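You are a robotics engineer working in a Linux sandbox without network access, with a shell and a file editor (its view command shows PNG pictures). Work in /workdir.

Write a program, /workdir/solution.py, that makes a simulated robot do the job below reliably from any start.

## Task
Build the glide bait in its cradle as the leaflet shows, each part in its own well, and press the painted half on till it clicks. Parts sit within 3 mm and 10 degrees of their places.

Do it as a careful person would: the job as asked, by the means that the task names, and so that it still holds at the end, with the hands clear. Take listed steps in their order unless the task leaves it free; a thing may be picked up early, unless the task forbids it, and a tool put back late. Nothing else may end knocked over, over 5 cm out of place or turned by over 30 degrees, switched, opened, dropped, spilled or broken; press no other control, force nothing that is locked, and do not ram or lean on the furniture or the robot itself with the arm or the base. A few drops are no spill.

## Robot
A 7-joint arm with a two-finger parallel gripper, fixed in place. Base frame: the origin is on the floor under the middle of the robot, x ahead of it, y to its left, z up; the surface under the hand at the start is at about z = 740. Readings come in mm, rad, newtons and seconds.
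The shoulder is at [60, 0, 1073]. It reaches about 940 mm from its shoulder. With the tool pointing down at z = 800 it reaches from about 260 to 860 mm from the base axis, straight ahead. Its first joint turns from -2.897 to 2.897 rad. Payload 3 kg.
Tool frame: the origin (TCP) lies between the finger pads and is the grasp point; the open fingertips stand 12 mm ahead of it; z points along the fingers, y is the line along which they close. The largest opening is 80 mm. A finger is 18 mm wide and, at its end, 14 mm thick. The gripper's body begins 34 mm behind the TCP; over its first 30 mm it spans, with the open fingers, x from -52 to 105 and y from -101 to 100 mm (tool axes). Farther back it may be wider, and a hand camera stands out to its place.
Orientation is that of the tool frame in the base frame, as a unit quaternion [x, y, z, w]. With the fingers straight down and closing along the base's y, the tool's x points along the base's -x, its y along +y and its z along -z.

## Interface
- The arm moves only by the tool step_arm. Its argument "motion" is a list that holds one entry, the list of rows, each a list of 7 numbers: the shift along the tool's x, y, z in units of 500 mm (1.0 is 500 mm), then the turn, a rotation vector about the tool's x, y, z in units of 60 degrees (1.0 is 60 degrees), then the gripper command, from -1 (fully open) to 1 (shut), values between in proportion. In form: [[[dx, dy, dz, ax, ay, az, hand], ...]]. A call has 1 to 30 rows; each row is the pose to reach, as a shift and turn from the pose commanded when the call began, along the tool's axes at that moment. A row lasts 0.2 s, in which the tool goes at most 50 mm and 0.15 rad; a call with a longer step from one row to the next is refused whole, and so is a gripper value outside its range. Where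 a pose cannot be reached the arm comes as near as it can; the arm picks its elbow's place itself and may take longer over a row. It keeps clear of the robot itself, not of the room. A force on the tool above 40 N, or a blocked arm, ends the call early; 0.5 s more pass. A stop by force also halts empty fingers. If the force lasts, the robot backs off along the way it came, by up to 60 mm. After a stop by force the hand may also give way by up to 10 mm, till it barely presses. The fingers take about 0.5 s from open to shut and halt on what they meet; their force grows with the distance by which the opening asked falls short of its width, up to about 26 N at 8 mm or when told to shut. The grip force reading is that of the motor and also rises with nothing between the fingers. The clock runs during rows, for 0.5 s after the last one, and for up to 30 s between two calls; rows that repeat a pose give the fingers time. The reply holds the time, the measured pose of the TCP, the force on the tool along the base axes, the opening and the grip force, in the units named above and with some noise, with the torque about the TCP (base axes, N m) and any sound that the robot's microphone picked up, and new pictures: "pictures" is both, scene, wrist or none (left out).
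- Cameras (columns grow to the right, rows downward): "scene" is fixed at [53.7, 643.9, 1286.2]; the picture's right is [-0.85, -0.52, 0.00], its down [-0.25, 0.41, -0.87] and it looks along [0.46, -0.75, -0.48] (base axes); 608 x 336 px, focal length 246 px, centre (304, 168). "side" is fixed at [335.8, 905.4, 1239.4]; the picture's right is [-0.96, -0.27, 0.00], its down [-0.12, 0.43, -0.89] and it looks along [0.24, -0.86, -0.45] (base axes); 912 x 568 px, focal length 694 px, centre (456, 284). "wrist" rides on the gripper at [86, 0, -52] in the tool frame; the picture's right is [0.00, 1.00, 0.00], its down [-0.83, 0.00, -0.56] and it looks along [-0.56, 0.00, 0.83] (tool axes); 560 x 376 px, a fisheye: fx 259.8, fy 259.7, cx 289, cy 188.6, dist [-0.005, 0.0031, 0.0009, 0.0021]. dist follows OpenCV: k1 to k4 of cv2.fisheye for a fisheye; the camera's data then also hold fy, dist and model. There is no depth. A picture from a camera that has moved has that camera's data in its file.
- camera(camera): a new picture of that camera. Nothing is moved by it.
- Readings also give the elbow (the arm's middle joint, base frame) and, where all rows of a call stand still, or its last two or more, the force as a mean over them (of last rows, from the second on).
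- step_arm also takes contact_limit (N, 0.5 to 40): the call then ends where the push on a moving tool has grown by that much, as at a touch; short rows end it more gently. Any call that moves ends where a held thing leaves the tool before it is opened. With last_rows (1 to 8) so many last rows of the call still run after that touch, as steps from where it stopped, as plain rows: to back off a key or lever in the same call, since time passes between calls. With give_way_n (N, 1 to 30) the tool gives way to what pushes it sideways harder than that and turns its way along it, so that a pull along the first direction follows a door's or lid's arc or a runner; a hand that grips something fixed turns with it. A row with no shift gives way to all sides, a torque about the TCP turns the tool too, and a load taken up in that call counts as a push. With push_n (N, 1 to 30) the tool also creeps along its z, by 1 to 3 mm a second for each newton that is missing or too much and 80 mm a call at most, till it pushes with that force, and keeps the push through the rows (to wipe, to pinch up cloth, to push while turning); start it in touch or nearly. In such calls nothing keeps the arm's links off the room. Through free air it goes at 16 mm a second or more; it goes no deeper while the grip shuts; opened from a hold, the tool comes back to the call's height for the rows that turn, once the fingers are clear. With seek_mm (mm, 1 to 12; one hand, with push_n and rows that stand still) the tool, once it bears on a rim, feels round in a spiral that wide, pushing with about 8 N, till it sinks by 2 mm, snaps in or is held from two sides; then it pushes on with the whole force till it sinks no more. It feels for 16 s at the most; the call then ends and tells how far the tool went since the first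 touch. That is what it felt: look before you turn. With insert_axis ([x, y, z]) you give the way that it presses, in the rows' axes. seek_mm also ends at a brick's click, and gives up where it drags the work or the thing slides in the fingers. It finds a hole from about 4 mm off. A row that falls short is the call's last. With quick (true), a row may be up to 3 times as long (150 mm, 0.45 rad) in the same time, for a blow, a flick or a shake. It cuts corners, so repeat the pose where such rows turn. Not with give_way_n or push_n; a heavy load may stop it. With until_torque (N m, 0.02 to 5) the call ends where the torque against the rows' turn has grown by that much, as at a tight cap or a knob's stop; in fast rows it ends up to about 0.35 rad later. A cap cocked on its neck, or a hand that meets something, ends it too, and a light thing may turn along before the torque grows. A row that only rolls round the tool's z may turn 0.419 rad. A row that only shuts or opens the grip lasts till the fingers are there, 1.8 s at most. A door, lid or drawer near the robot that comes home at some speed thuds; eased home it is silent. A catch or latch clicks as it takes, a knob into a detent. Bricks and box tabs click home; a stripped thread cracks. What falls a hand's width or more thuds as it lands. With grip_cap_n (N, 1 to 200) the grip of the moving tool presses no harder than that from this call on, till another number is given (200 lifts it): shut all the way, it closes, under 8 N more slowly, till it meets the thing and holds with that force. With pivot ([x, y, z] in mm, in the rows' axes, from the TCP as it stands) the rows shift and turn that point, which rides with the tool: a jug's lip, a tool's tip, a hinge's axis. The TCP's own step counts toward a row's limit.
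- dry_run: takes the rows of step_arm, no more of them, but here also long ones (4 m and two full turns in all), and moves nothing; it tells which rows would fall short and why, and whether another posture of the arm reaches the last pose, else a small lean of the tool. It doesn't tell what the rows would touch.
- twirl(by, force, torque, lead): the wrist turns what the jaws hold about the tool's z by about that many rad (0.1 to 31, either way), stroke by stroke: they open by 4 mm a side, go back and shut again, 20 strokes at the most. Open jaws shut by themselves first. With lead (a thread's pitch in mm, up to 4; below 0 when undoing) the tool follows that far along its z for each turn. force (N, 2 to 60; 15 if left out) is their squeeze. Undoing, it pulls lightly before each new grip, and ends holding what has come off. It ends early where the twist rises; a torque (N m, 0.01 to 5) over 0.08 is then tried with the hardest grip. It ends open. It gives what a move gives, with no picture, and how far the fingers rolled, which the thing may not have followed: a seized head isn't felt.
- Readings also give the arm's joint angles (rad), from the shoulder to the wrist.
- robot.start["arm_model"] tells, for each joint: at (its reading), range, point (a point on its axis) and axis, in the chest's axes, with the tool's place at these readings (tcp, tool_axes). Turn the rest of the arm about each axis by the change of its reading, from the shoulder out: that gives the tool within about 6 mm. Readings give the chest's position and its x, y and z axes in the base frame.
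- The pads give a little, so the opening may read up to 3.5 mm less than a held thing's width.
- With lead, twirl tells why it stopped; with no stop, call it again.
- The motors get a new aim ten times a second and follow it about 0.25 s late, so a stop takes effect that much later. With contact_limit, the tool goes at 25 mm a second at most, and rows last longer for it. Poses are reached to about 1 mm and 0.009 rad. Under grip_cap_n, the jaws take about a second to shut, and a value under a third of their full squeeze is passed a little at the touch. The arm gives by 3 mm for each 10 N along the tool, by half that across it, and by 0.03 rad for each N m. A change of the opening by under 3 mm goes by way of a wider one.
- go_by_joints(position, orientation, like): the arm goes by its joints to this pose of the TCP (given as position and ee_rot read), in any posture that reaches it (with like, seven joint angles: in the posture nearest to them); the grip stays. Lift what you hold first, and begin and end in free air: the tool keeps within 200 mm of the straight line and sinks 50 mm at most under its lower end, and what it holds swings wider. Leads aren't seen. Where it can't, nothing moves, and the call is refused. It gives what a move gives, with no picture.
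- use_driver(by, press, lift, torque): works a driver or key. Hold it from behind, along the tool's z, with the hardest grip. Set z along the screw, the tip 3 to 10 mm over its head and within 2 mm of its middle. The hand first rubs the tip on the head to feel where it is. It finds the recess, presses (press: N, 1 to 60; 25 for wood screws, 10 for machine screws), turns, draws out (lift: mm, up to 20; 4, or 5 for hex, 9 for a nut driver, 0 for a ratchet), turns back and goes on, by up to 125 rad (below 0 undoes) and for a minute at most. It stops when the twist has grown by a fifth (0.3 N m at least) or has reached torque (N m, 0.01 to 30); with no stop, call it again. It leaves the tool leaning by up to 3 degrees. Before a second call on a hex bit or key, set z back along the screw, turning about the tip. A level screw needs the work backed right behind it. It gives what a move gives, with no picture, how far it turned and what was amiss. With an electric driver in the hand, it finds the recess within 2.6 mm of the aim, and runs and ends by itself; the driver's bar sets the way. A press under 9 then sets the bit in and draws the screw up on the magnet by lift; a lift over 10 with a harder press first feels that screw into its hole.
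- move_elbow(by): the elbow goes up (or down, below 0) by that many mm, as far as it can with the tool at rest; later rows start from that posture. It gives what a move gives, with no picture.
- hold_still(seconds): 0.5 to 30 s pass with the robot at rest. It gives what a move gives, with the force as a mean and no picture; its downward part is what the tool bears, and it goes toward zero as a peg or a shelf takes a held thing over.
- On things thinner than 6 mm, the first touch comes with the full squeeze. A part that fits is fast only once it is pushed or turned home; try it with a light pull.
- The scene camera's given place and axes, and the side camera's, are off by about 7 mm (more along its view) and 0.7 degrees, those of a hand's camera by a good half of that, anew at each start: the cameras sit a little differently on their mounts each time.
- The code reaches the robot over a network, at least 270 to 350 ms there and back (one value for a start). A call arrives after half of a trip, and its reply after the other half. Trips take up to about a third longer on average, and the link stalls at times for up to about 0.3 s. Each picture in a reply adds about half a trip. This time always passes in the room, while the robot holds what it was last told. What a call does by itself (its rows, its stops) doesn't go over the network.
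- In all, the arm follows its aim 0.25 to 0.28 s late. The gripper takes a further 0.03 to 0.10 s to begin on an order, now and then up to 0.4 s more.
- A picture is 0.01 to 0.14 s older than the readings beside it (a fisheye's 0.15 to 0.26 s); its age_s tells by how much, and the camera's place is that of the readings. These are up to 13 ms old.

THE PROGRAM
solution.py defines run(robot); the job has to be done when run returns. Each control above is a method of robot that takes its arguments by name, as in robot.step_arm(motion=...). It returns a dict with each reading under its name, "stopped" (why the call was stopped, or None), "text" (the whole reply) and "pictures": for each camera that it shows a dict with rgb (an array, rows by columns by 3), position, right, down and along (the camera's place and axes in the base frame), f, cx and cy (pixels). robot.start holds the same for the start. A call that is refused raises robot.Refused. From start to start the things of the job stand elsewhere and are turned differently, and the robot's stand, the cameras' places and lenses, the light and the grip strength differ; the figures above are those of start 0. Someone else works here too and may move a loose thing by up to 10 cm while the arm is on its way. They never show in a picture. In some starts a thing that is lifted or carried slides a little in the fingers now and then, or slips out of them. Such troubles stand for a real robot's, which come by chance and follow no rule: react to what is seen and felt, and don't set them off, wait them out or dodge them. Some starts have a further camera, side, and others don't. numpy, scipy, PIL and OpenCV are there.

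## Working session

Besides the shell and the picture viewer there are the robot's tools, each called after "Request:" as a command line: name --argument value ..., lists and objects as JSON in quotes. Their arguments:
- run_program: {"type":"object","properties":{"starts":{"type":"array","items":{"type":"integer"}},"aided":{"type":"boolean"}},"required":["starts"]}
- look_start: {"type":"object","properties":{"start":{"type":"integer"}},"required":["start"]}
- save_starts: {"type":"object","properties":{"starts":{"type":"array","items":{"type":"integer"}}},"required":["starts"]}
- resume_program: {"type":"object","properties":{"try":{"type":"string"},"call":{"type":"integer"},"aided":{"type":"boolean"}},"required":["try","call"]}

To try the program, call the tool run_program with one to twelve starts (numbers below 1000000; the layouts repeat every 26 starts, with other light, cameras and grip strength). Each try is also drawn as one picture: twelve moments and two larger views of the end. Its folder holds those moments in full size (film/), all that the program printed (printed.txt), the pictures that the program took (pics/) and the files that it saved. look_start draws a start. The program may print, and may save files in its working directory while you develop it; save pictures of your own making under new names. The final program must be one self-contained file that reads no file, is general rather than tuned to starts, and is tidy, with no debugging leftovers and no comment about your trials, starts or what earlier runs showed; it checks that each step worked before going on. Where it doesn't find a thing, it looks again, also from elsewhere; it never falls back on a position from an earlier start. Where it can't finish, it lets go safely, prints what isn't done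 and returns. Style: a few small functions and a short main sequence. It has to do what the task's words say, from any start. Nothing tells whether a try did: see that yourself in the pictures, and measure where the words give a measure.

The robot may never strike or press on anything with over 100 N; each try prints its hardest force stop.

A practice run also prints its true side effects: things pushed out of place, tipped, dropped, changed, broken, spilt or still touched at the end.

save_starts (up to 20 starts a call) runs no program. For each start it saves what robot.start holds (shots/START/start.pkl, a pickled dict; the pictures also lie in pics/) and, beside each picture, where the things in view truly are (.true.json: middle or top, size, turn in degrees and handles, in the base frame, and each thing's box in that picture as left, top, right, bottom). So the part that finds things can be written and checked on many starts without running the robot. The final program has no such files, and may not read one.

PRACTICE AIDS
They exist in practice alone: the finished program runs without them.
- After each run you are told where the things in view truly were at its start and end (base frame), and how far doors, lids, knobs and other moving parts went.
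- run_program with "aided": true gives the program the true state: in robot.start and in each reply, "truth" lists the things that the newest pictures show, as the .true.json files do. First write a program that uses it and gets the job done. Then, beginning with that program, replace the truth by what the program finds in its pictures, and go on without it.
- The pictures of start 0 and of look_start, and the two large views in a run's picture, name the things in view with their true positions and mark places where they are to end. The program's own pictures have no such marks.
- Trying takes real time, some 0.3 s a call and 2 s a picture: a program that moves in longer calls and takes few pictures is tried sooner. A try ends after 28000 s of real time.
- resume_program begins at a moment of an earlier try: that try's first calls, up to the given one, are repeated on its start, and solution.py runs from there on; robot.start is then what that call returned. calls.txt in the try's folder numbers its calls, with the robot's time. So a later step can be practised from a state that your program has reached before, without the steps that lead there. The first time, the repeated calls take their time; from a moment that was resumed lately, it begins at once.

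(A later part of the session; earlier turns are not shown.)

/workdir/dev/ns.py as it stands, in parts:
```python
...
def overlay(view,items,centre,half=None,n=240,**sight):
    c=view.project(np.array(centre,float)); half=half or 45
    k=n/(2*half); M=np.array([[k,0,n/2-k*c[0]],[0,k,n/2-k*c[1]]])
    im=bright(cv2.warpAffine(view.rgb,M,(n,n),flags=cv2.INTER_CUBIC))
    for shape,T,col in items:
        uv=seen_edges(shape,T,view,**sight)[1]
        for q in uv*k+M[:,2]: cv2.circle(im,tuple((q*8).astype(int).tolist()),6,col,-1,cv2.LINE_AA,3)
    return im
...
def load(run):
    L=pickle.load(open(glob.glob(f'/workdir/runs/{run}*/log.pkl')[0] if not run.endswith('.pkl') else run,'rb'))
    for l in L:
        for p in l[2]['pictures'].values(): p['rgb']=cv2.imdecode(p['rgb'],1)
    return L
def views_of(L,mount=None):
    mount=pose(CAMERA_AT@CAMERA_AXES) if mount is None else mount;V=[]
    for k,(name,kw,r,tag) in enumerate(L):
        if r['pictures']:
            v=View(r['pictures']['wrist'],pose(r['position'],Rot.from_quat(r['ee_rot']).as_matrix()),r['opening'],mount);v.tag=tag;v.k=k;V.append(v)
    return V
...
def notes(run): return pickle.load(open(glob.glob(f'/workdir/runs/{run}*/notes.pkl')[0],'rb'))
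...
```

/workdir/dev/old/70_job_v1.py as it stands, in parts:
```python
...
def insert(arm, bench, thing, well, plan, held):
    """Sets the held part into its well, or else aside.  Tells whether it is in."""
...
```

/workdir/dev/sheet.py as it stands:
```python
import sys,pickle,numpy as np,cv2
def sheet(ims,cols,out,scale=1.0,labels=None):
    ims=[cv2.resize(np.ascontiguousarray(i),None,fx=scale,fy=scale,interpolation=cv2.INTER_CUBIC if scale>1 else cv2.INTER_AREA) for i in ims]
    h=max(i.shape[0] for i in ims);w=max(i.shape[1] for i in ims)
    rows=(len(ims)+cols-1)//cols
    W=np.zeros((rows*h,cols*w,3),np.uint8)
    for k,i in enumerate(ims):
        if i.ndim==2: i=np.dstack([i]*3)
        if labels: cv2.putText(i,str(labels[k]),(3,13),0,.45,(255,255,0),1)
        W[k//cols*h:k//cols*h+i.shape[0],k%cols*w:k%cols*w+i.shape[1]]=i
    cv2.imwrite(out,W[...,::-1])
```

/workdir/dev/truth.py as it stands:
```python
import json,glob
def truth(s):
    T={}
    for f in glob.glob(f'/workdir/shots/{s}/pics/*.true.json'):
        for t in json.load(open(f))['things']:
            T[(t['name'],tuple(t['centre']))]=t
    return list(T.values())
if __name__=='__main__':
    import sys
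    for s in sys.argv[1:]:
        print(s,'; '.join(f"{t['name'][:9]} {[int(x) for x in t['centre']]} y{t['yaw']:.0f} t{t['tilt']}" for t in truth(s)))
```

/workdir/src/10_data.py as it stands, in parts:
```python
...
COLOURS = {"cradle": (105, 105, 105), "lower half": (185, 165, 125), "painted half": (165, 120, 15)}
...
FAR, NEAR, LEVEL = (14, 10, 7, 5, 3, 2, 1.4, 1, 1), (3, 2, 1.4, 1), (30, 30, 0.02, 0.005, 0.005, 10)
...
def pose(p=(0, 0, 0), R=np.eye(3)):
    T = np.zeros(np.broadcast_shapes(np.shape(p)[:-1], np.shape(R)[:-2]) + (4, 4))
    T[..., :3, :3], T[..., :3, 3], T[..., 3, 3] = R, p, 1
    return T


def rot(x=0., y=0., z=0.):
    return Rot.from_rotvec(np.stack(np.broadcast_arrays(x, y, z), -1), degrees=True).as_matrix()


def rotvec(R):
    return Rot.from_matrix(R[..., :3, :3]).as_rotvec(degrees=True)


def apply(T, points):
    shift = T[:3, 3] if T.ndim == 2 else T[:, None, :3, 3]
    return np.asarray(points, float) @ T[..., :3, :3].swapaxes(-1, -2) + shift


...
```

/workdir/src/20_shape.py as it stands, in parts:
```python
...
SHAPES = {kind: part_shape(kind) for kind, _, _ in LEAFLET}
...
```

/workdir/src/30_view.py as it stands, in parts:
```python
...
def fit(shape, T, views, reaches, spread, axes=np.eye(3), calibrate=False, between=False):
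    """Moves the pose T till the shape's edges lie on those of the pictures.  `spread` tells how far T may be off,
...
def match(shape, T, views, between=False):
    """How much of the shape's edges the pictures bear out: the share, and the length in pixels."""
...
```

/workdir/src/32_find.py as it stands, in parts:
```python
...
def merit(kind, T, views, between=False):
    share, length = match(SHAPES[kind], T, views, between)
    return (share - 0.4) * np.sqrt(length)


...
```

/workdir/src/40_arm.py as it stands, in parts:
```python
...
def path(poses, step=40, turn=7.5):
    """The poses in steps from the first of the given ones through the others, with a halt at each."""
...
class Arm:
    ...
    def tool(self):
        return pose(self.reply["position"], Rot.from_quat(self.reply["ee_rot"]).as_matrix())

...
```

View /tmp/a.png

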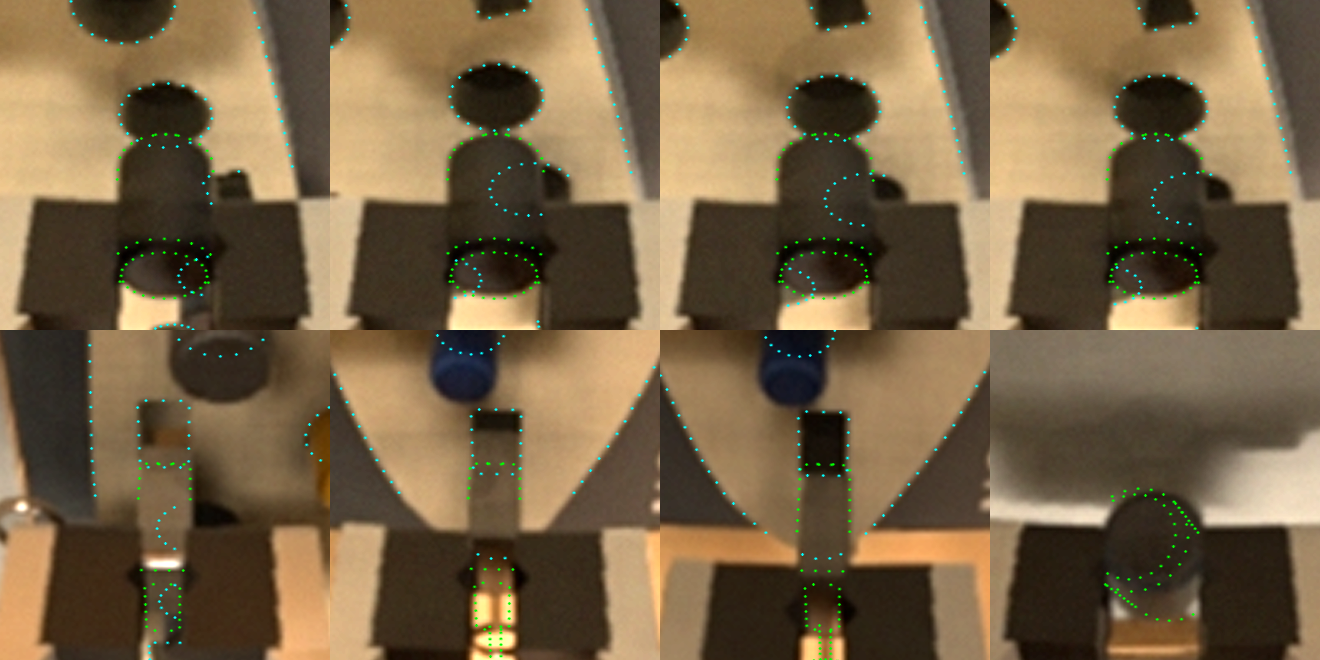

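```bash
cd /workdir; grep -E "^(20[2-7]|23[0-8]) " runs/021_start37/notes.txt | grep -v " off " | cut -c1-150; cat > /tmp/ih.py <<'E'
import sys;sys.path.insert(0,'dev')
from ns import *
import re
np.set_printoptions(precision=1)
out=[]
for s in (26,27,30,32,37):
    N,S=notes(f'021_start{s}');L=load(f'021_start{s}');V={v.k:v for v in views_of(L,S[0]['mount'])}
    first=False
    for i,n in enumerate(N):
        if n[2]=='closed': first=True
        if n[2]!='in hand' or not first: continue
        first=False
        kind,T0,T=n[3]['kind'],n[3]['T0'],n[3]['T'];v=V[n[0]];held=inv(v.tool)@T0;shape=SHAPES[kind]
        if kind in COLOURS: continue
        f=[fit(shape,v.tool@pose((0,0,z))@held@pose(R=rot(*(held[1,:3]*a))),[v],NEAR,(.25,.2,1.5,.5,4,.5),held[:3,:3].T,between=True) for z in (0,-2,2,4,6,8) for a in (0,-8,8)]
        loc=f[0];T=max(f,key=lambda T:merit(kind,T,[v],True))
        nx=[m[1] for m in N[i:i+8] if m[2]=='lowered'][:1]
        Lz=re.findall(r'-?\d+\.?\d*',nx[0].split('lowered')[1])[2] if nx else ''
        d=lambda X:np.r_[(inv(v.tool)@X-held)[[0,2],3],(held[:3,:3]@rotvec(inv(T0)@X))[1]]
        sh=[match(shape,X,[v],True) for X in (T0,loc,T)]
        foot=(apply(inv(v.tool)@T,(0,0,-9))-apply(held,(0,0,-9)))[[0,2]]
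        out.append((s,n[0],kind,d(loc),d(T),[x[0] for x in sh],[x[1] for x in sh],Lz,foot))
        v.__dict__.pop("tensor",0)
for o in out:
    if o[5][2]-o[5][0]>0.1 or norm(o[4][:2])>1.2 or o[5][2]<0.6: print(o[0],o[1],o[2][:6],o[3],o[4],np.array2string(np.array(o[5]),precision=2),'foot',o[8],'L',o[7])
E
python3 /tmp/ih.py
```

```text
204 t672 in hand [1.9 0.1 0.9] [-0.   1.2  0.1] 2.32 0.47 0.80 4.70
204 t672 face [ 0.01 -0.32  0.08] -0.50 (0.95 686.81)
206 t676 lowered [0.1 0.6 2.7] (-0.20 0.60 1.30) True
232 t769 in hand [2.1 0.1 3.5] [0.  3.2 0.1] 5.96 0.33 0.85 4.70
232 t769 face [-0.45 -0.02  0.1 ] -0.27 (0.95 731.95)
234 t773 lowered [ 0.8 -0.4  8. ] (-0.40 -0.20 1.80) True
235 t775 in hand [-1.9  0.1  0.1] [-0.  -2.8  0. ] 2.59 0.48 0.80 4.70
235 t775 face [-0.71 -0.76  0.1 ] -0.77 (0.97 740.68)
237 t780 lowered [-0.17 -0.07  0.25] (0.10 0.40 0.40) True
26 86 weight [0.2 1.3 6.9] [0.2 1.2 9. ] [0.81 0.86 0.94] foot [0.9 2.4] L 4.4
26 123 rattle [-0.1 -0.4  0.4] [-0.1 -0.3  0.6] [0.64 0.81 0.81] foot [-0.  -0.3] L 0.63
26 172 dowel [-0.   0.2 -0.7] [ 0.2  0.4 -8.6] [0.65 0.68 0.76] foot [-1.1  0.3] L 7.1
26 218 hanger [-0.  -0.5  1.1] [-0.  -0.5  1.1] [0.66 0.77 0.77] foot [ 0.2 -0.5] L -0.71
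26 237 tie [0.  0.5 0.1] [-0.   0.6 -0. ] [0.7 0.8 0.8] foot [-0.   0.6] L 0.64
26 276 red fi [0.  0.2 2.6] [ 0.2 -3.2 -5.3] [0.72 0.74 0.79] foot [-0.7 -3.3] L 8.7
26 405 tail f [0.2 0.3 3. ] [0.4 0.2 2.5] [0.55 0.86 0.92] foot [0.8 0.2] L 9.6
27 176 weight [-0.   0.8 -2.1] [-0.   0.8 -2.1] [0.64 0.75 0.75] foot [-0.3  0.5] L 4.3
27 262 dowel [-0.   0.8 -0.8] [ 0.4  1.  -7.7] [0.57 0.63 0.73] foot [-0.8  0.9] L 0.8
27 310 dowel [-0.   0.1 -1.9] [ 0.5  6.4 11.2] [0.58 0.59 0.63] foot [2.3 6.2] L 8.3
27 368 green  [-0.1 -0.8  0.8] [ 0.  -0.9  1.1] [0.62 0.82 0.86] foot [ 0.2 -1. ] L -0.06
27 382 yellow [-0.1 -0.2  1.1] [-0.2 -0.2  1.9] [0.75 0.87 0.89] foot [ 0.1 -0.2] L 7.6
27 561 red fi [-0.  -0.4  1. ] [ 0.2 -2.3 -4. ] [0.74 0.78 0.78] foot [-0.4 -2.5] L 7.8
27 665 red fi [-0.1  1.4 -0.9] [-0.   1.4  1.4] [0.62 0.82 0.82] foot [0.2 1.4] L 8.3
27 717 red fi [-0.  -0.8  0. ] [-0.1 -0.9 -1.4] [0.7  0.79 0.81] foot [-0.3 -1. ] L 6.9
27 736 tail f [0.  0.  0.6] [ 0.1 -0.   0.6] [0.8 0.9 0.9] foot [ 0.2 -0. ] L -0.
30 123 rattle [-0.1 -0.7  0. ] [-0.4 -0.3  2.4] [0.68 0.84 0.88] foot [ 0.  -0.4] L -0.15
30 149 dowel [-0.   0.6 -4.9] [ 0.4  0.5 -8.2] [0.63 0.72 0.87] foot [-0.9  0.4] L 0.54
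30 161 dowel [-0.  -0.2 -1.8] [ 0.1 -1.5 12.2] [0.58 0.55 0.68] foot [ 2.  -1.7] L 0.29
30 257 green  [-0.  -0.1  3.3] [ 0.1 -0.3  2.7] [0.59 0.72 0.72] foot [0.4 0. ] L 3.9
30 320 green  [-0.  -0.4 -0.6] [ 0.  -0.5 -0.4] [0.76 0.85 0.87] foot [-0.  -0.5] L 0.1
30 333 yellow [-0.1  0.5 -0.4] [-0.2  1.1  0.5] [0.69 0.8  0.82] foot [-0.1  1.1] L 0.9
30 361 tail f [-0.  -0.6  1. ] [ 0.  -0.7  1.1] [0.67 0.87 0.88] foot [ 0.2 -0.7] L 0.43
32 86 weight [-0.   0.5  1.4] [0.  0.6 3.5] [0.46 0.54 0.55] foot [0.6 0.6] L 8.6
32 113 rattle [-0.1 -0.4  0.1] [-0.3  0.1  2.8] [0.66 0.77 0.83] foot [0.1 0.1] L 0.51
32 210 tie [ 0.  -0.7  0. ] [-0.2 -0.5  3.3] [0.55 0.69 0.7 ] foot [ 0.1 -1. ] L 4.1
32 234 tie [0.1 0.6 0.5] [-0.4  2.2 10.6] [0.66 0.61 0.77] foot [1.2 1.9] L 0.35
32 286 tail f [ 0.1 -0.8  3.8] [ 0.2 -1.2  2.3] [0.51 0.73 0.73] foot [ 0.6 -1.2] L 10.2
37 89 weight [ 0.  -0.6 -0.6] [  0.1  -2.5 -10.5] [0.35 0.37 0.38] foot [-0.3 -4. ] L 4.6
37 179 dowel [-0.  -0.1  4.3] [-0.7  0.6 10.8] [0.8  0.83 0.92] foot [ 0.8 -0.1] L -0.23
37 204 hanger [0.2 2.4 2.2] [0.2 2.4 2.2] [0.47 0.81 0.81] foot [0.5 2.4] L 2.7
37 232 tie [0.1 0.6 7.2] [0.2 5.1 2.6] [0.33 0.55 0.8 ] foot [0.6 5. ] L 8.
```

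```bash
cd /workdir; cat > /tmp/ih2.py <<'E'
import sys;sys.path.insert(0,'dev')
from ns import *
import re
np.set_printoptions(precision=1)
ims=[]
for s in (26,27,30,32,37):
    N,S=notes(f'021_start{s}');L=load(f'021_start{s}');V={v.k:v for v in views_of(L,S[0]['mount'])}
    for i,n in enumerate(N):
        if n[2]!='in hand' or n[3]['kind'] not in COLOURS: continue
        kind,T0,T1=n[3]['kind'],n[3]['T0'],n[3]['T'];v=V[n[0]];held=inv(v.tool)@T0;shape=SHAPES[kind]
        f=[fit(shape,v.tool@pose((0,0,z))@held,[v],NEAR,(.25,.2,1.5,.5,1.5,.5),held[:3,:3].T,between=True) for z in (0,2,4,6,8)]
        T=max(f,key=lambda T:merit(kind,T,[v],True))
        nx=[m[1] for m in N[i:i+8] if m[2]=='lowered'][:1]
        Lz=nx[0].split('lowered')[1][:20] if nx else ''
        d=lambda X:np.r_[(inv(v.tool)@X-held)[:3,3],(held[:3,:3]@rotvec(inv(T0)@X))]
        print(s,n[0],kind[:5],'old',d(T1),'new',d(T),np.array2string(np.array([match(shape,X,[v],True)[0] for X in (T0,T1,T)]),precision=2),Lz)
        if kind[0]=='p' and len(ims)<4: ims.append(overlay(v,[(shape,T0,(0,255,0))],apply(T0,(0,0,0))+v.tool[:3,0]*20,190,500,between=True))
cv2.imwrite('/tmp/a.png',np.vstack([np.hstack(ims[:2]),np.hstack(ims[2:])])[...,::-1])
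E
python3 /tmp/ih2.py
```

```text
26 20 lower old [-0.2  0.2 -0.4  0.1 -0.  -0.1] new [-0.2  0.2 -0.4  0.1 -0.  -0.1] [0.95 0.97 0.97]  [ 0.6  -0.3  -0.19]
26 455 paint old [-1.2  0.1 -0.  -0.   1.1  0.5] new [-0.1  0.1  0.2 -0.   0.6  0.6] [0.51 0.75 0.74]  [-0.1  0.2 -1.6] (0
27 20 lower old [-0.5  0.  -0.2 -0.4  0.3 -0.1] new [-0.5  0.  -0.2 -0.4  0.3 -0.1] [0.87 0.95 0.95]  [ 0.  -0.3  1. ] (0
27 775 paint old [-0.  -0.  -0.1 -0.   1.3  0.4] new [-0.  -0.  -0.1 -0.   1.3  0.4] [0.55 0.75 0.75]  [ 0.45  0.16 -0.13]
30 20 lower old [ 0.   0.3 -0.2 -0.3  0.1  0.1] new [ 0.   0.3 -0.2 -0.3  0.1  0.1] [0.84 0.96 0.96]  [-0.2  0.5  1.3] (-
30 410 paint old [ 6.2  0.2  1.  -0.1 -0.5  0.6] new [-0.   0.1 -0.4  0.   1.4  0.3] [0.57 0.77 0.75]  [0.7 0.8 4.1] (-0.3
30 413 paint old [ 1.9  0.1 -0.3  0.1  1.1  0.1] new [ 0.   0.1 -0.5 -0.   1.2  0.3] [0.52 0.8  0.75]  [-0.1   0.23 -0.61]
32 20 lower old [-0.5  0.1 -0.2 -0.3  0.2  0. ] new [-0.5  0.1 -0.2 -0.3  0.2  0. ] [0.88 0.96 0.96]  [-0.9   0.02  0.69]
32 369 paint old [ 1.1 -0.   0.2 -0.1  0.7  0.4] new [ 0.  -0.  -0.1 -0.1  0.9  0.4] [0.54 0.8  0.8 ]  [ 0.89  0.04 -0.04]
37 20 lower old [-0.1  0.  -0.2 -0.2  0.  -0. ] new [-0.1  0.  -0.2 -0.2  0.  -0. ] [0.96 0.96 0.96]  [0.41 0.37 0.97] (-
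```

View /tmp/a.png

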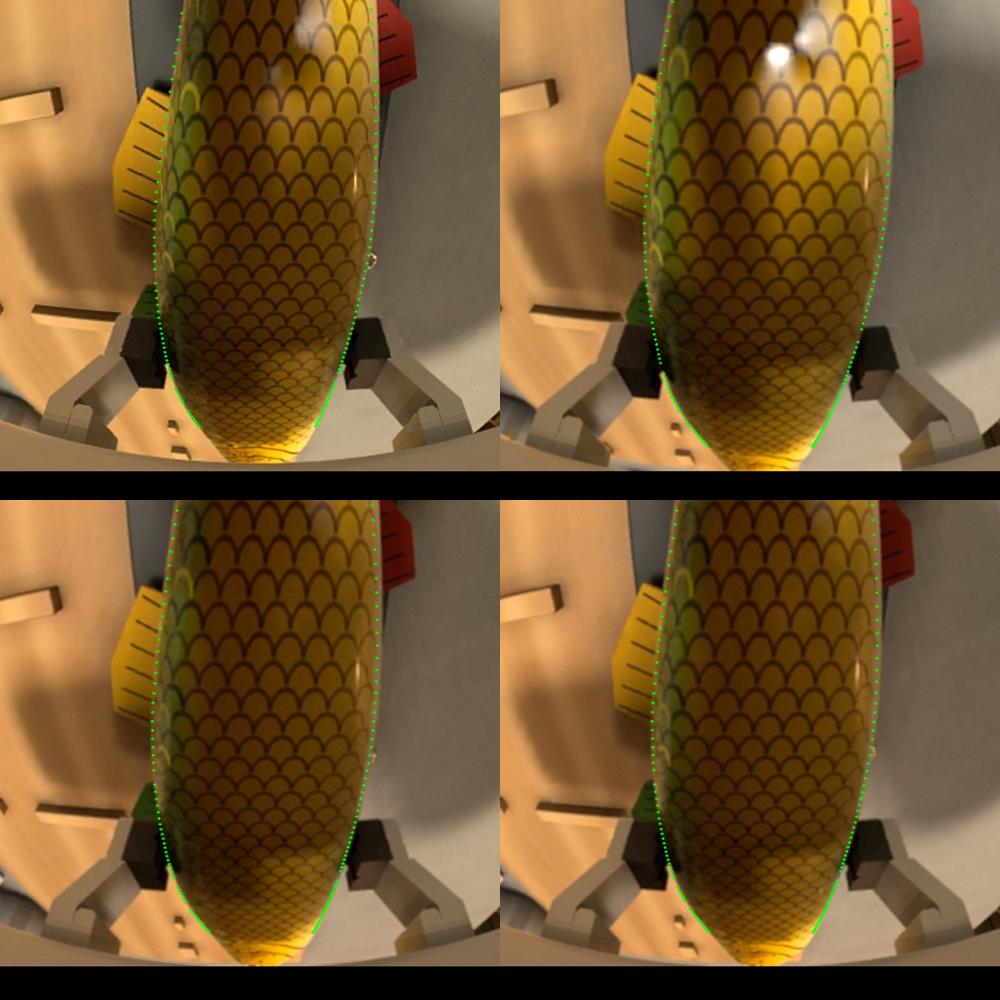

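```bash
cd /workdir; wc -l src/*.py dev/*.py; cat src/10_data.py src/20_shape.py
```

```text
   176 src/10_data.py
   114 src/20_shape.py
   134 src/30_view.py
   140 src/32_find.py
   108 src/40_arm.py
   184 src/50_bench.py
   211 src/60_plan.py
   154 src/70_look.py
   202 src/80_handle.py
   115 src/90_halves.py
    19 dev/aimerr.py
    36 dev/base.py
    34 dev/base2.py
    21 dev/brief.py
    17 dev/c3.py
    32 dev/cam.py
    20 dev/collect1.py
    23 dev/fins.py
    53 dev/insexp.py
    21 dev/model.py
    54 dev/ns.py
    42 dev/plantest.py
    22 dev/probe.py
    44 dev/rec.py
    19 dev/resume.py
    31 dev/settle.py
    11 dev/sheet.py
    11 dev/truth.py
    53 dev/wells.py
  2101 total
"""Builds the glide bait in its cradle.

The hand camera is calibrated on the wells of the lower half.  Every part is then found in a survey, located by
fitting its edges in several close pictures, stood up first if it lies, checked in the fingers, set into its well
and checked again.  Lengths are in mm, angles in degrees; a pose is a 4 x 4 matrix.
"""
from functools import cache, cached_property
from itertools import product
from typing import NamedTuple

import cv2
import numpy as np
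from numpy.linalg import inv, norm
from scipy.ndimage import median_filter
from scipy.spatial.transform import Rotation as Rot

# ------------------------------------------------------------------------------------------------- the kit
# Bait frame: on the lower half's flat face, x to the tail, y to the back.  A part's frame lies in its peg's middle.
LEAFLET = [("weight", -80, -13), ("weight", -40, -15), ("weight", -20, -15), ("weight", 20, -14),
           ("rattle", -60, 5), ("rattle", 0, 5), ("rattle", 40, -2), ("dowel", -98, -1), ("dowel", 80, -4),
           ("hanger", -60, -20), ("hanger", 0, -20), ("tie", -118, -4),
           ("green fin", -40, 17), ("yellow fin", 20, 14), ("red fin", 60, -14), ("tail fin", 108.4, -5)]
OUTLINE = np.array([
    (-144.8, -4), (-143.8, -6.2), (-141, -8.7), (-132, -13.5), (-115, -20.8), (-96, -26.6), (-87, -28.2),
    (-56, -29.8), (-29, -30.1), (-2, -29.5), (25, -28.2), (39, -26.5), (72, -21.6), (100, -18.4), (130, -14),
    (140.5, -11.2), (144.2, -8.3), (145.5, -4.4), (144.2, -0.7), (139.4, 2.1), (127, 4.2), (105, 6.9), (73, 11.9),
    (61, 14.4), (33, 21.2), (16, 24.1), (0, 26), (-19, 27.6), (-34, 28.1), (-49, 27.2), (-70, 23.8), (-93, 19.6),
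    (-112, 15.4), (-123, 12.5), (-130, 9.8), (-137, 5.5), (-141, 2), (-144.2, -1.8)])
RADII = {"weight": 6, "rattle": 6, "dowel": 4}
WIRES = {"hanger": ((0, -3), (0, -17.6)), "tie": ((-6, 0), (-33.4, 0))}      # the wire's root, the eye's middle
PLATES = {
    "green fin": [(5, 3), (5, 12.2), (29.7, 12), (26, 20.5), (8.2, 32.4), (-7, 34), (-15.6, 13), (-5, 12.5), (-5, 3)],
    "yellow fin": [(5, 3), (5, 10.5), (31.6, 6.4), (35.1, 14.1), (13.2, 27), (-2.2, 28.9), (-9.7, 12.7), (-5, 12),
                   (-5, 3)],
    "red fin": [(-5, -3), (-5, -12.6), (-8.6, -13.4), (0.3, -29.3), (13.9, -26.4), (23.4, -15.1), (19.5, -9.5),
                (5, -11.3), (5, -3)],
    "tail fin": [(6, -3), (40, -3), (40, -5), (70, -23.7), (76.5, -21.3), (76.5, 21.3), (70, 23.7), (40, 5), (40, 3),
                 (6, 3)]}
PLATE_Z, WIRE_Z, WIRE_R, EYE_R, CHAMFER, SEAT_Z, HALF_THICK = (0.2, 1.8), 0.3, 0.75, 3.7, 1.1, 0.6, 16
SEATED = 2.6      # how high a peg may be seen to stand in its well
HALF_GRIP = (-15, -1.2)      # where a half is widest, near its centre of mass
PRESS_POINTS, LID_Z = [(-15, -1), (-85, -3), (60, -4)], 0.6      # on the painted half's flat top; its height when home
COLOURS = {"cradle": (105, 105, 105), "lower half": (185, 165, 125), "painted half": (165, 120, 15)}
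# A tint is the logarithm of red and of blue over green, with the table as grey; a hue is its direction.
TINTS = {"weight": (0.05, -0.1), "hanger": (0.1, -0.17), "tie": (0.1, -0.17), "dowel": (-0.15, 0.25),
         "rattle": (0.35, -0.95)}
HUES = {"red fin": (-32, 10), "tail fin": (-65, -32), "yellow fin": (-93, -65), "green fin": (-150, -93)}
# The directions in a part that point up when it rests on level ground, if it does not stand upright.
RESTS = {"weight": [(1, 0, 0)], "rattle": [(1, 0, 0)], "dowel": [(1, 0, 0)],
         "hanger": [(0, 0.39, 0.92), (1, 0, 0), (0, -1, 0)], "tie": [(0.26, 0, 0.97), (0, 1, 0)],
         "green fin": [(-0.03, -0.28, 0.96), (0, -0.22, -0.98)], "yellow fin": [(-0.1, -0.3, 0.95), (0, -0.25, -0.97)],
         "red fin": [(-0.15, 0.29, 0.94), (-0.12, 0.23, -0.96)], "tail fin": [(-0.13, 0, 0.99)]}

# Bench frame: the bait frame of a lower half that sits in the cradle.  Boxes are (x0, x1, y0, y1, top).
TABLE_Z, BOARD_Z, RAIL_Z, CRADLE_Z = -39.4, -30.4, -22.4, -16
LID_LEVELS = [(RAIL_Z, 0.15), (LID_Z, 0.15), (TABLE_Z, 0.05), (BOARD_Z, 0.05), (9 + SEAT_Z, 0.1)]      # and their credit
BOARD, CRADLE = (-368, 368, -47, 229, BOARD_Z), (-160, 160, -43.5, 36.5, CRADLE_Z)
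BLOCKS = [(-328, -294, 166, 174, -21), (-232, -204, 166, 174, -21), (-321, -286, 68, 84, -21),
          (-225, -210, 63, 72, -21), (196, 206, 55, 63, -21), (244, 254, 55, 63, -21), (277, 287, 23, 34, -21),
          (46, 55, 73, 130, -22.4), (-74, -65, 73, 130, -22.4), (46, 55, 163, 222, -22.4), (-74, -65, 163, 222, -22.4)]
BINS, WALL = [(-620, -238, 247, 460, 14), (261, 590, 248, 460, 32)], (590, 620, -300, 460, 900)
POSTS = [(-148.6, -3.7), (-89, 24), (-88.5, -32.5), (89.5, 13.5), (90, -24), (149.3, -3.7)]
SHEET_HALF, SHEET_FOOT, SHEET_SLOPE, CLOTH_TOP = 210, 250, 2.2, -8      # the leaflet leans back; cloths lie about
MAP_X, MAP_Y = np.arange(-600., 620), np.arange(-300., 460)

# Tool frame.
TIP, FINGER_HALF, FINGER_THICK = 12.4, 9, 14
HAND_BOXES = [((-24, -101, -62), (24, 101, -34)), ((-34, -103, -104), (34, 103, -62)),
              ((-52, -40, -104), (-24, 40, -45)), ((50, -24, -100), (95, 24, -48)), ((95, -24, -100), (110, 24, -63)),
              ((-55, -55, -290), (55, 55, -104))]
CAMERA_AT, CAMERA_AXES = np.array([86.5, 0, -52.8]), np.array([(0, 1, 0), (-0.83, 0, -0.558), (-0.558, 0, 0.83)]).T
DOWN = np.diag([-1., 1., -1.])

# Base frame.
SHOULDER, TABLE_TOP, WRIST_MIDDLE = np.array([60., 0., 1073.]), 740, 45
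UP = np.array([0., 0., 1.])

# For fitting: how far edges are sought, round by round (pixels), and the spread of a thing that stays level.
FAR, NEAR, LEVEL = (14, 10, 7, 5, 3, 2, 1.4, 1, 1), (3, 2, 1.4, 1), (30, 30, 0.02, 0.005, 0.005, 10)


class Trouble(Exception):
    """A step did not work out."""


# ------------------------------------------------------------------------------------------------- geometry
def pose(p=(0, 0, 0), R=np.eye(3)):
    T = np.zeros(np.broadcast_shapes(np.shape(p)[:-1], np.shape(R)[:-2]) + (4, 4))
    T[..., :3, :3], T[..., :3, 3], T[..., 3, 3] = R, p, 1
    return T


def rot(x=0., y=0., z=0.):
    return Rot.from_rotvec(np.stack(np.broadcast_arrays(x, y, z), -1), degrees=True).as_matrix()


def rotvec(R):
    return Rot.from_matrix(R[..., :3, :3]).as_rotvec(degrees=True)


def apply(T, points):
    shift = T[:3, 3] if T.ndim == 2 else T[:, None, :3, 3]
    return np.asarray(points, float) @ T[..., :3, :3].swapaxes(-1, -2) + shift


def unit(v):
    return v / (norm(v, axis=-1, keepdims=True) + 1e-12)


def angle(a, b):
    return np.degrees(np.arccos(np.clip(np.sum(unit(a) * unit(b), -1), -1, 1)))


def swing(a, b):
    """The shortest turn that takes direction a to direction b."""
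    axis = np.cross(a, b)
    return rot(*(unit(axis if norm(axis) > 1e-9 else np.cross(a, [0.6, 0.8, 0])) * angle(a, b)))


def heading(T):
    return np.degrees(np.arctan2(T[1, 0], T[0, 0]))


def raised(T, by):
    return pose(by * UP) @ T


def levelled(T):
    return pose(T[:3, 3], rot(z=heading(T)))


def at_height(xy, z):
    xy = np.asarray(xy, float)
    return np.concatenate([xy, np.full(xy.shape[:-1] + (1,), float(z))], -1)


def circle(radius, n, middle=(0, 0)):
    a = (np.arange(n) + 0.5) * 2 * np.pi / n
    return radius * np.c_[np.cos(a), np.sin(a)] + middle


def rectangle(x0, x1, y0, y1):
    return np.array([(x0, y0), (x1, y0), (x1, y1), (x0, y1)], float)


def rounded(x0, x1, y0, y1, radius):
    return np.vstack([circle(radius, 16, xy) for xy in rectangle(x0 + radius, x1 - radius, y0 + radius, y1 - radius)])


def grid(*ranges):
    return np.stack(np.meshgrid(*ranges, indexing="ij"), -1).reshape(-1, len(ranges))


def box_points(low, high, step):
    """Points on the surface of a box."""
    points = grid(*[np.linspace(a, b, int(np.ceil((b - a) / step)) + 1) for a, b in zip(low, high)])
    return points[(np.isclose(points, low) | np.isclose(points, high)).any(1)]


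def behind_box(points, eye, low, high):
    """Which points the box hides from the eye."""
    way = eye - points + 1e-9
    t0, t1 = (np.asarray(low) - points) / way, (np.asarray(high) - points) / way
    return np.maximum(np.minimum(t0, t1).max(1), 0) < np.minimum(np.maximum(t0, t1).min(1), 1)


def inside(polygon, xy):
    a, b = polygon[:, None], np.roll(polygon, -1, 0)[:, None]
    spans = (a[..., 1] > xy[:, 1]) != (b[..., 1] > xy[:, 1])
    cross = a[..., 0] + (xy[:, 1] - a[..., 1]) * (b[..., 0] - a[..., 0]) / (b[..., 1] - a[..., 1] + 1e-12)
    return (spans & (xy[:, 0] < cross)).sum(0) % 2 == 1


SPHERE = Rot.create_group("I").apply(unit(np.array([0.1, 0.37, 1])))      # sixty directions all round


# ------------------------------------------------------------------------------------------------- shapes
class Shape:
    """A thing as points on its edges.  Each row: point, tangent, the two faces' normals, tube radius, length and
    whether the edge counts only where it is the outline."""

    def __init__(self, step, painted=False):
        self.step, self.painted, self.rows, self.core, self.plate = step, painted, np.zeros((0, 15)), None, None

    def line(self, a, b, face=UP, other=UP, radius=0., rim=False):
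        length = norm(b - a)
        n = max(1, round(length / self.step))
        rest = np.r_[(b - a) / length, face, other, radius, length / n, rim]
        self.rows = np.vstack([self.rows] + [np.r_[a + (b - a) * (k + 0.5) / n, rest] for k in range(n)])

    def loop(self, xy, z, slopes=(90, 90), rim=False, closed=True):
        """A level edge round an anticlockwise polygon, between faces whose normals rise by the given slopes."""
        points = at_height(xy, z)
        for a, b in zip(points if closed else points[:-1], np.roll(points, -1, 0)):
            out = unit(np.cross(b - a, UP))
            self.line(a, b, *[out * np.cos(s) + UP * np.sin(s) for s in np.radians(slopes)], rim=rim)

    def tube(self, points, radius):
        for a, b in zip(points[:-1], points[1:]):
            self.line(a, b, radius=radius)
            self.line(a, b, radius=-radius)

    @property
    def points(self):
        return self.rows[:, :3]

    def edges(self, T, eye):
        """Points, tangents and seen lengths of the edges that show from the eye when the thing stands at T."""
        eye = apply(inv(T), eye)
        P, tangent, face, other, (radius, length, rim) = (*np.split(self.rows[:, :12], 4, 1), self.rows[:, 12:].T)
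        ray = unit(eye - P)
        across = np.cross(tangent, ray)
        P = P + radius[:, None] * unit(across)
        a, b = np.sum(face * ray, 1) > 0, np.sum(other * ray, 1) > 0
        shows = (radius != 0) | np.where(rim > 0, a != b, a | b)
        if self.core is not None:
            shows &= ~behind_box(P, eye, -self.core, self.core)
        if self.plate is not None:
            reach = (np.mean(PLATE_Z) - P[:, 2]) / ray[:, 2]
            shows &= (reach * abs(ray[:, 2]) < 1) | ~inside(self.plate, (P + ray * reach[:, None])[:, :2])
        return apply(T, P[shows]), tangent[shows] @ T[:3, :3].T, (length * norm(across, axis=1))[shows]


def part_shape(kind):
    shape, c = Shape(1.6), CHAMFER
    if kind in RADII:
        r = RADII[kind]
        outer, inner = circle(r, 4 * r), circle(r - c, 4 * r)
        shape.tube(np.array([(0, 0, c - 9.), (0, 0, 9 - c)]), r)
    else:
        outer, inner = rectangle(-6, 6, -3, 3), rectangle(c - 6, 6 - c, c - 3, 3 - c)
        shape.core = np.array([5.7, 2.7, 9 - c])
        for x, y in outer:
            shape.line(np.array([x, y, c - 9]), np.array([x, y, 9 - c]), (np.sign(x), 0, 0), (0, np.sign(y), 0))
    for end in (1, -1):
        shape.loop(inner, end * 9, (end * 90, end * 45))
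        shape.loop(outer, end * (9 - c), (end * 45, 0))
    if kind in WIRES:
        root, middle = np.array(WIRES[kind], float)
        shape.tube(at_height([root, middle + unit(root - middle) * (EYE_R + WIRE_R)], WIRE_Z), WIRE_R)
        shape.tube(at_height(circle(EYE_R, 14, middle)[np.arange(15) % 14], WIRE_Z), WIRE_R)
    if kind in PLATES:
        shape.plate = np.array(PLATES[kind], float)
        for z, slope in zip(PLATE_Z, (-90, 90)):
            shape.loop(shape.plate, z, (slope, 0), rim=True, closed=False)
    return shape


def equals(kind):
    """The turns that leave a part as it was."""
    if kind in RADII:
        turn, flip = grid(np.arange(0, 360, 15), [0, 180]).T
        return pose(R=rot(z=turn) @ rot(y=flip))
    return pose(R=np.array([rot()] + {"hanger": [rot(y=180)], "tie": [rot(x=180)]}.get(kind, [])))


def well_outline(kind, x, y):
    return circle(RADII[kind] + 0.3, 20, (x, y)) if kind in RADII else rectangle(x - 6.3, x + 6.3, y - 3.3, y + 3.3)


def face_shape(wells):
    """The lower half's face with the given wells open."""
    shape = Shape(2.5)
    shape.loop(OUTLINE, 0)
    for well in wells:
        shape.loop(well_outline(*well), 0)
    return shape


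def cradle_shape():
    shape = Shape(4)
    shape.loop(OUTLINE, CRADLE_Z)
    shape.loop(rectangle(*CRADLE[:4]), CRADLE_Z, (90, 0), rim=True)
    return shape


def dome_shape():
    """The painted half's outline from any side: level loops round its rounded rim."""
    shape = Shape(2.5, painted=True)
    out = unit(np.roll(OUTLINE, -1, 0) - np.roll(OUTLINE, 1, 0))[:, ::-1] * (1, -1)
    for slope in range(0, 70, 10):
        inset, z = 13 * (1 - np.cos(np.radians(slope))), 2 + 14 * np.sin(np.radians(slope))
        shape.loop(OUTLINE - inset * out, z * (slope > 0), (slope + 5, slope - 5 if slope else -90), rim=True)
    return shape


SHAPES = {kind: part_shape(kind) for kind, _, _ in LEAFLET}
SHAPES.update({"cradle": cradle_shape(), "lower half": face_shape(LEAFLET), "painted half": dome_shape()})
```

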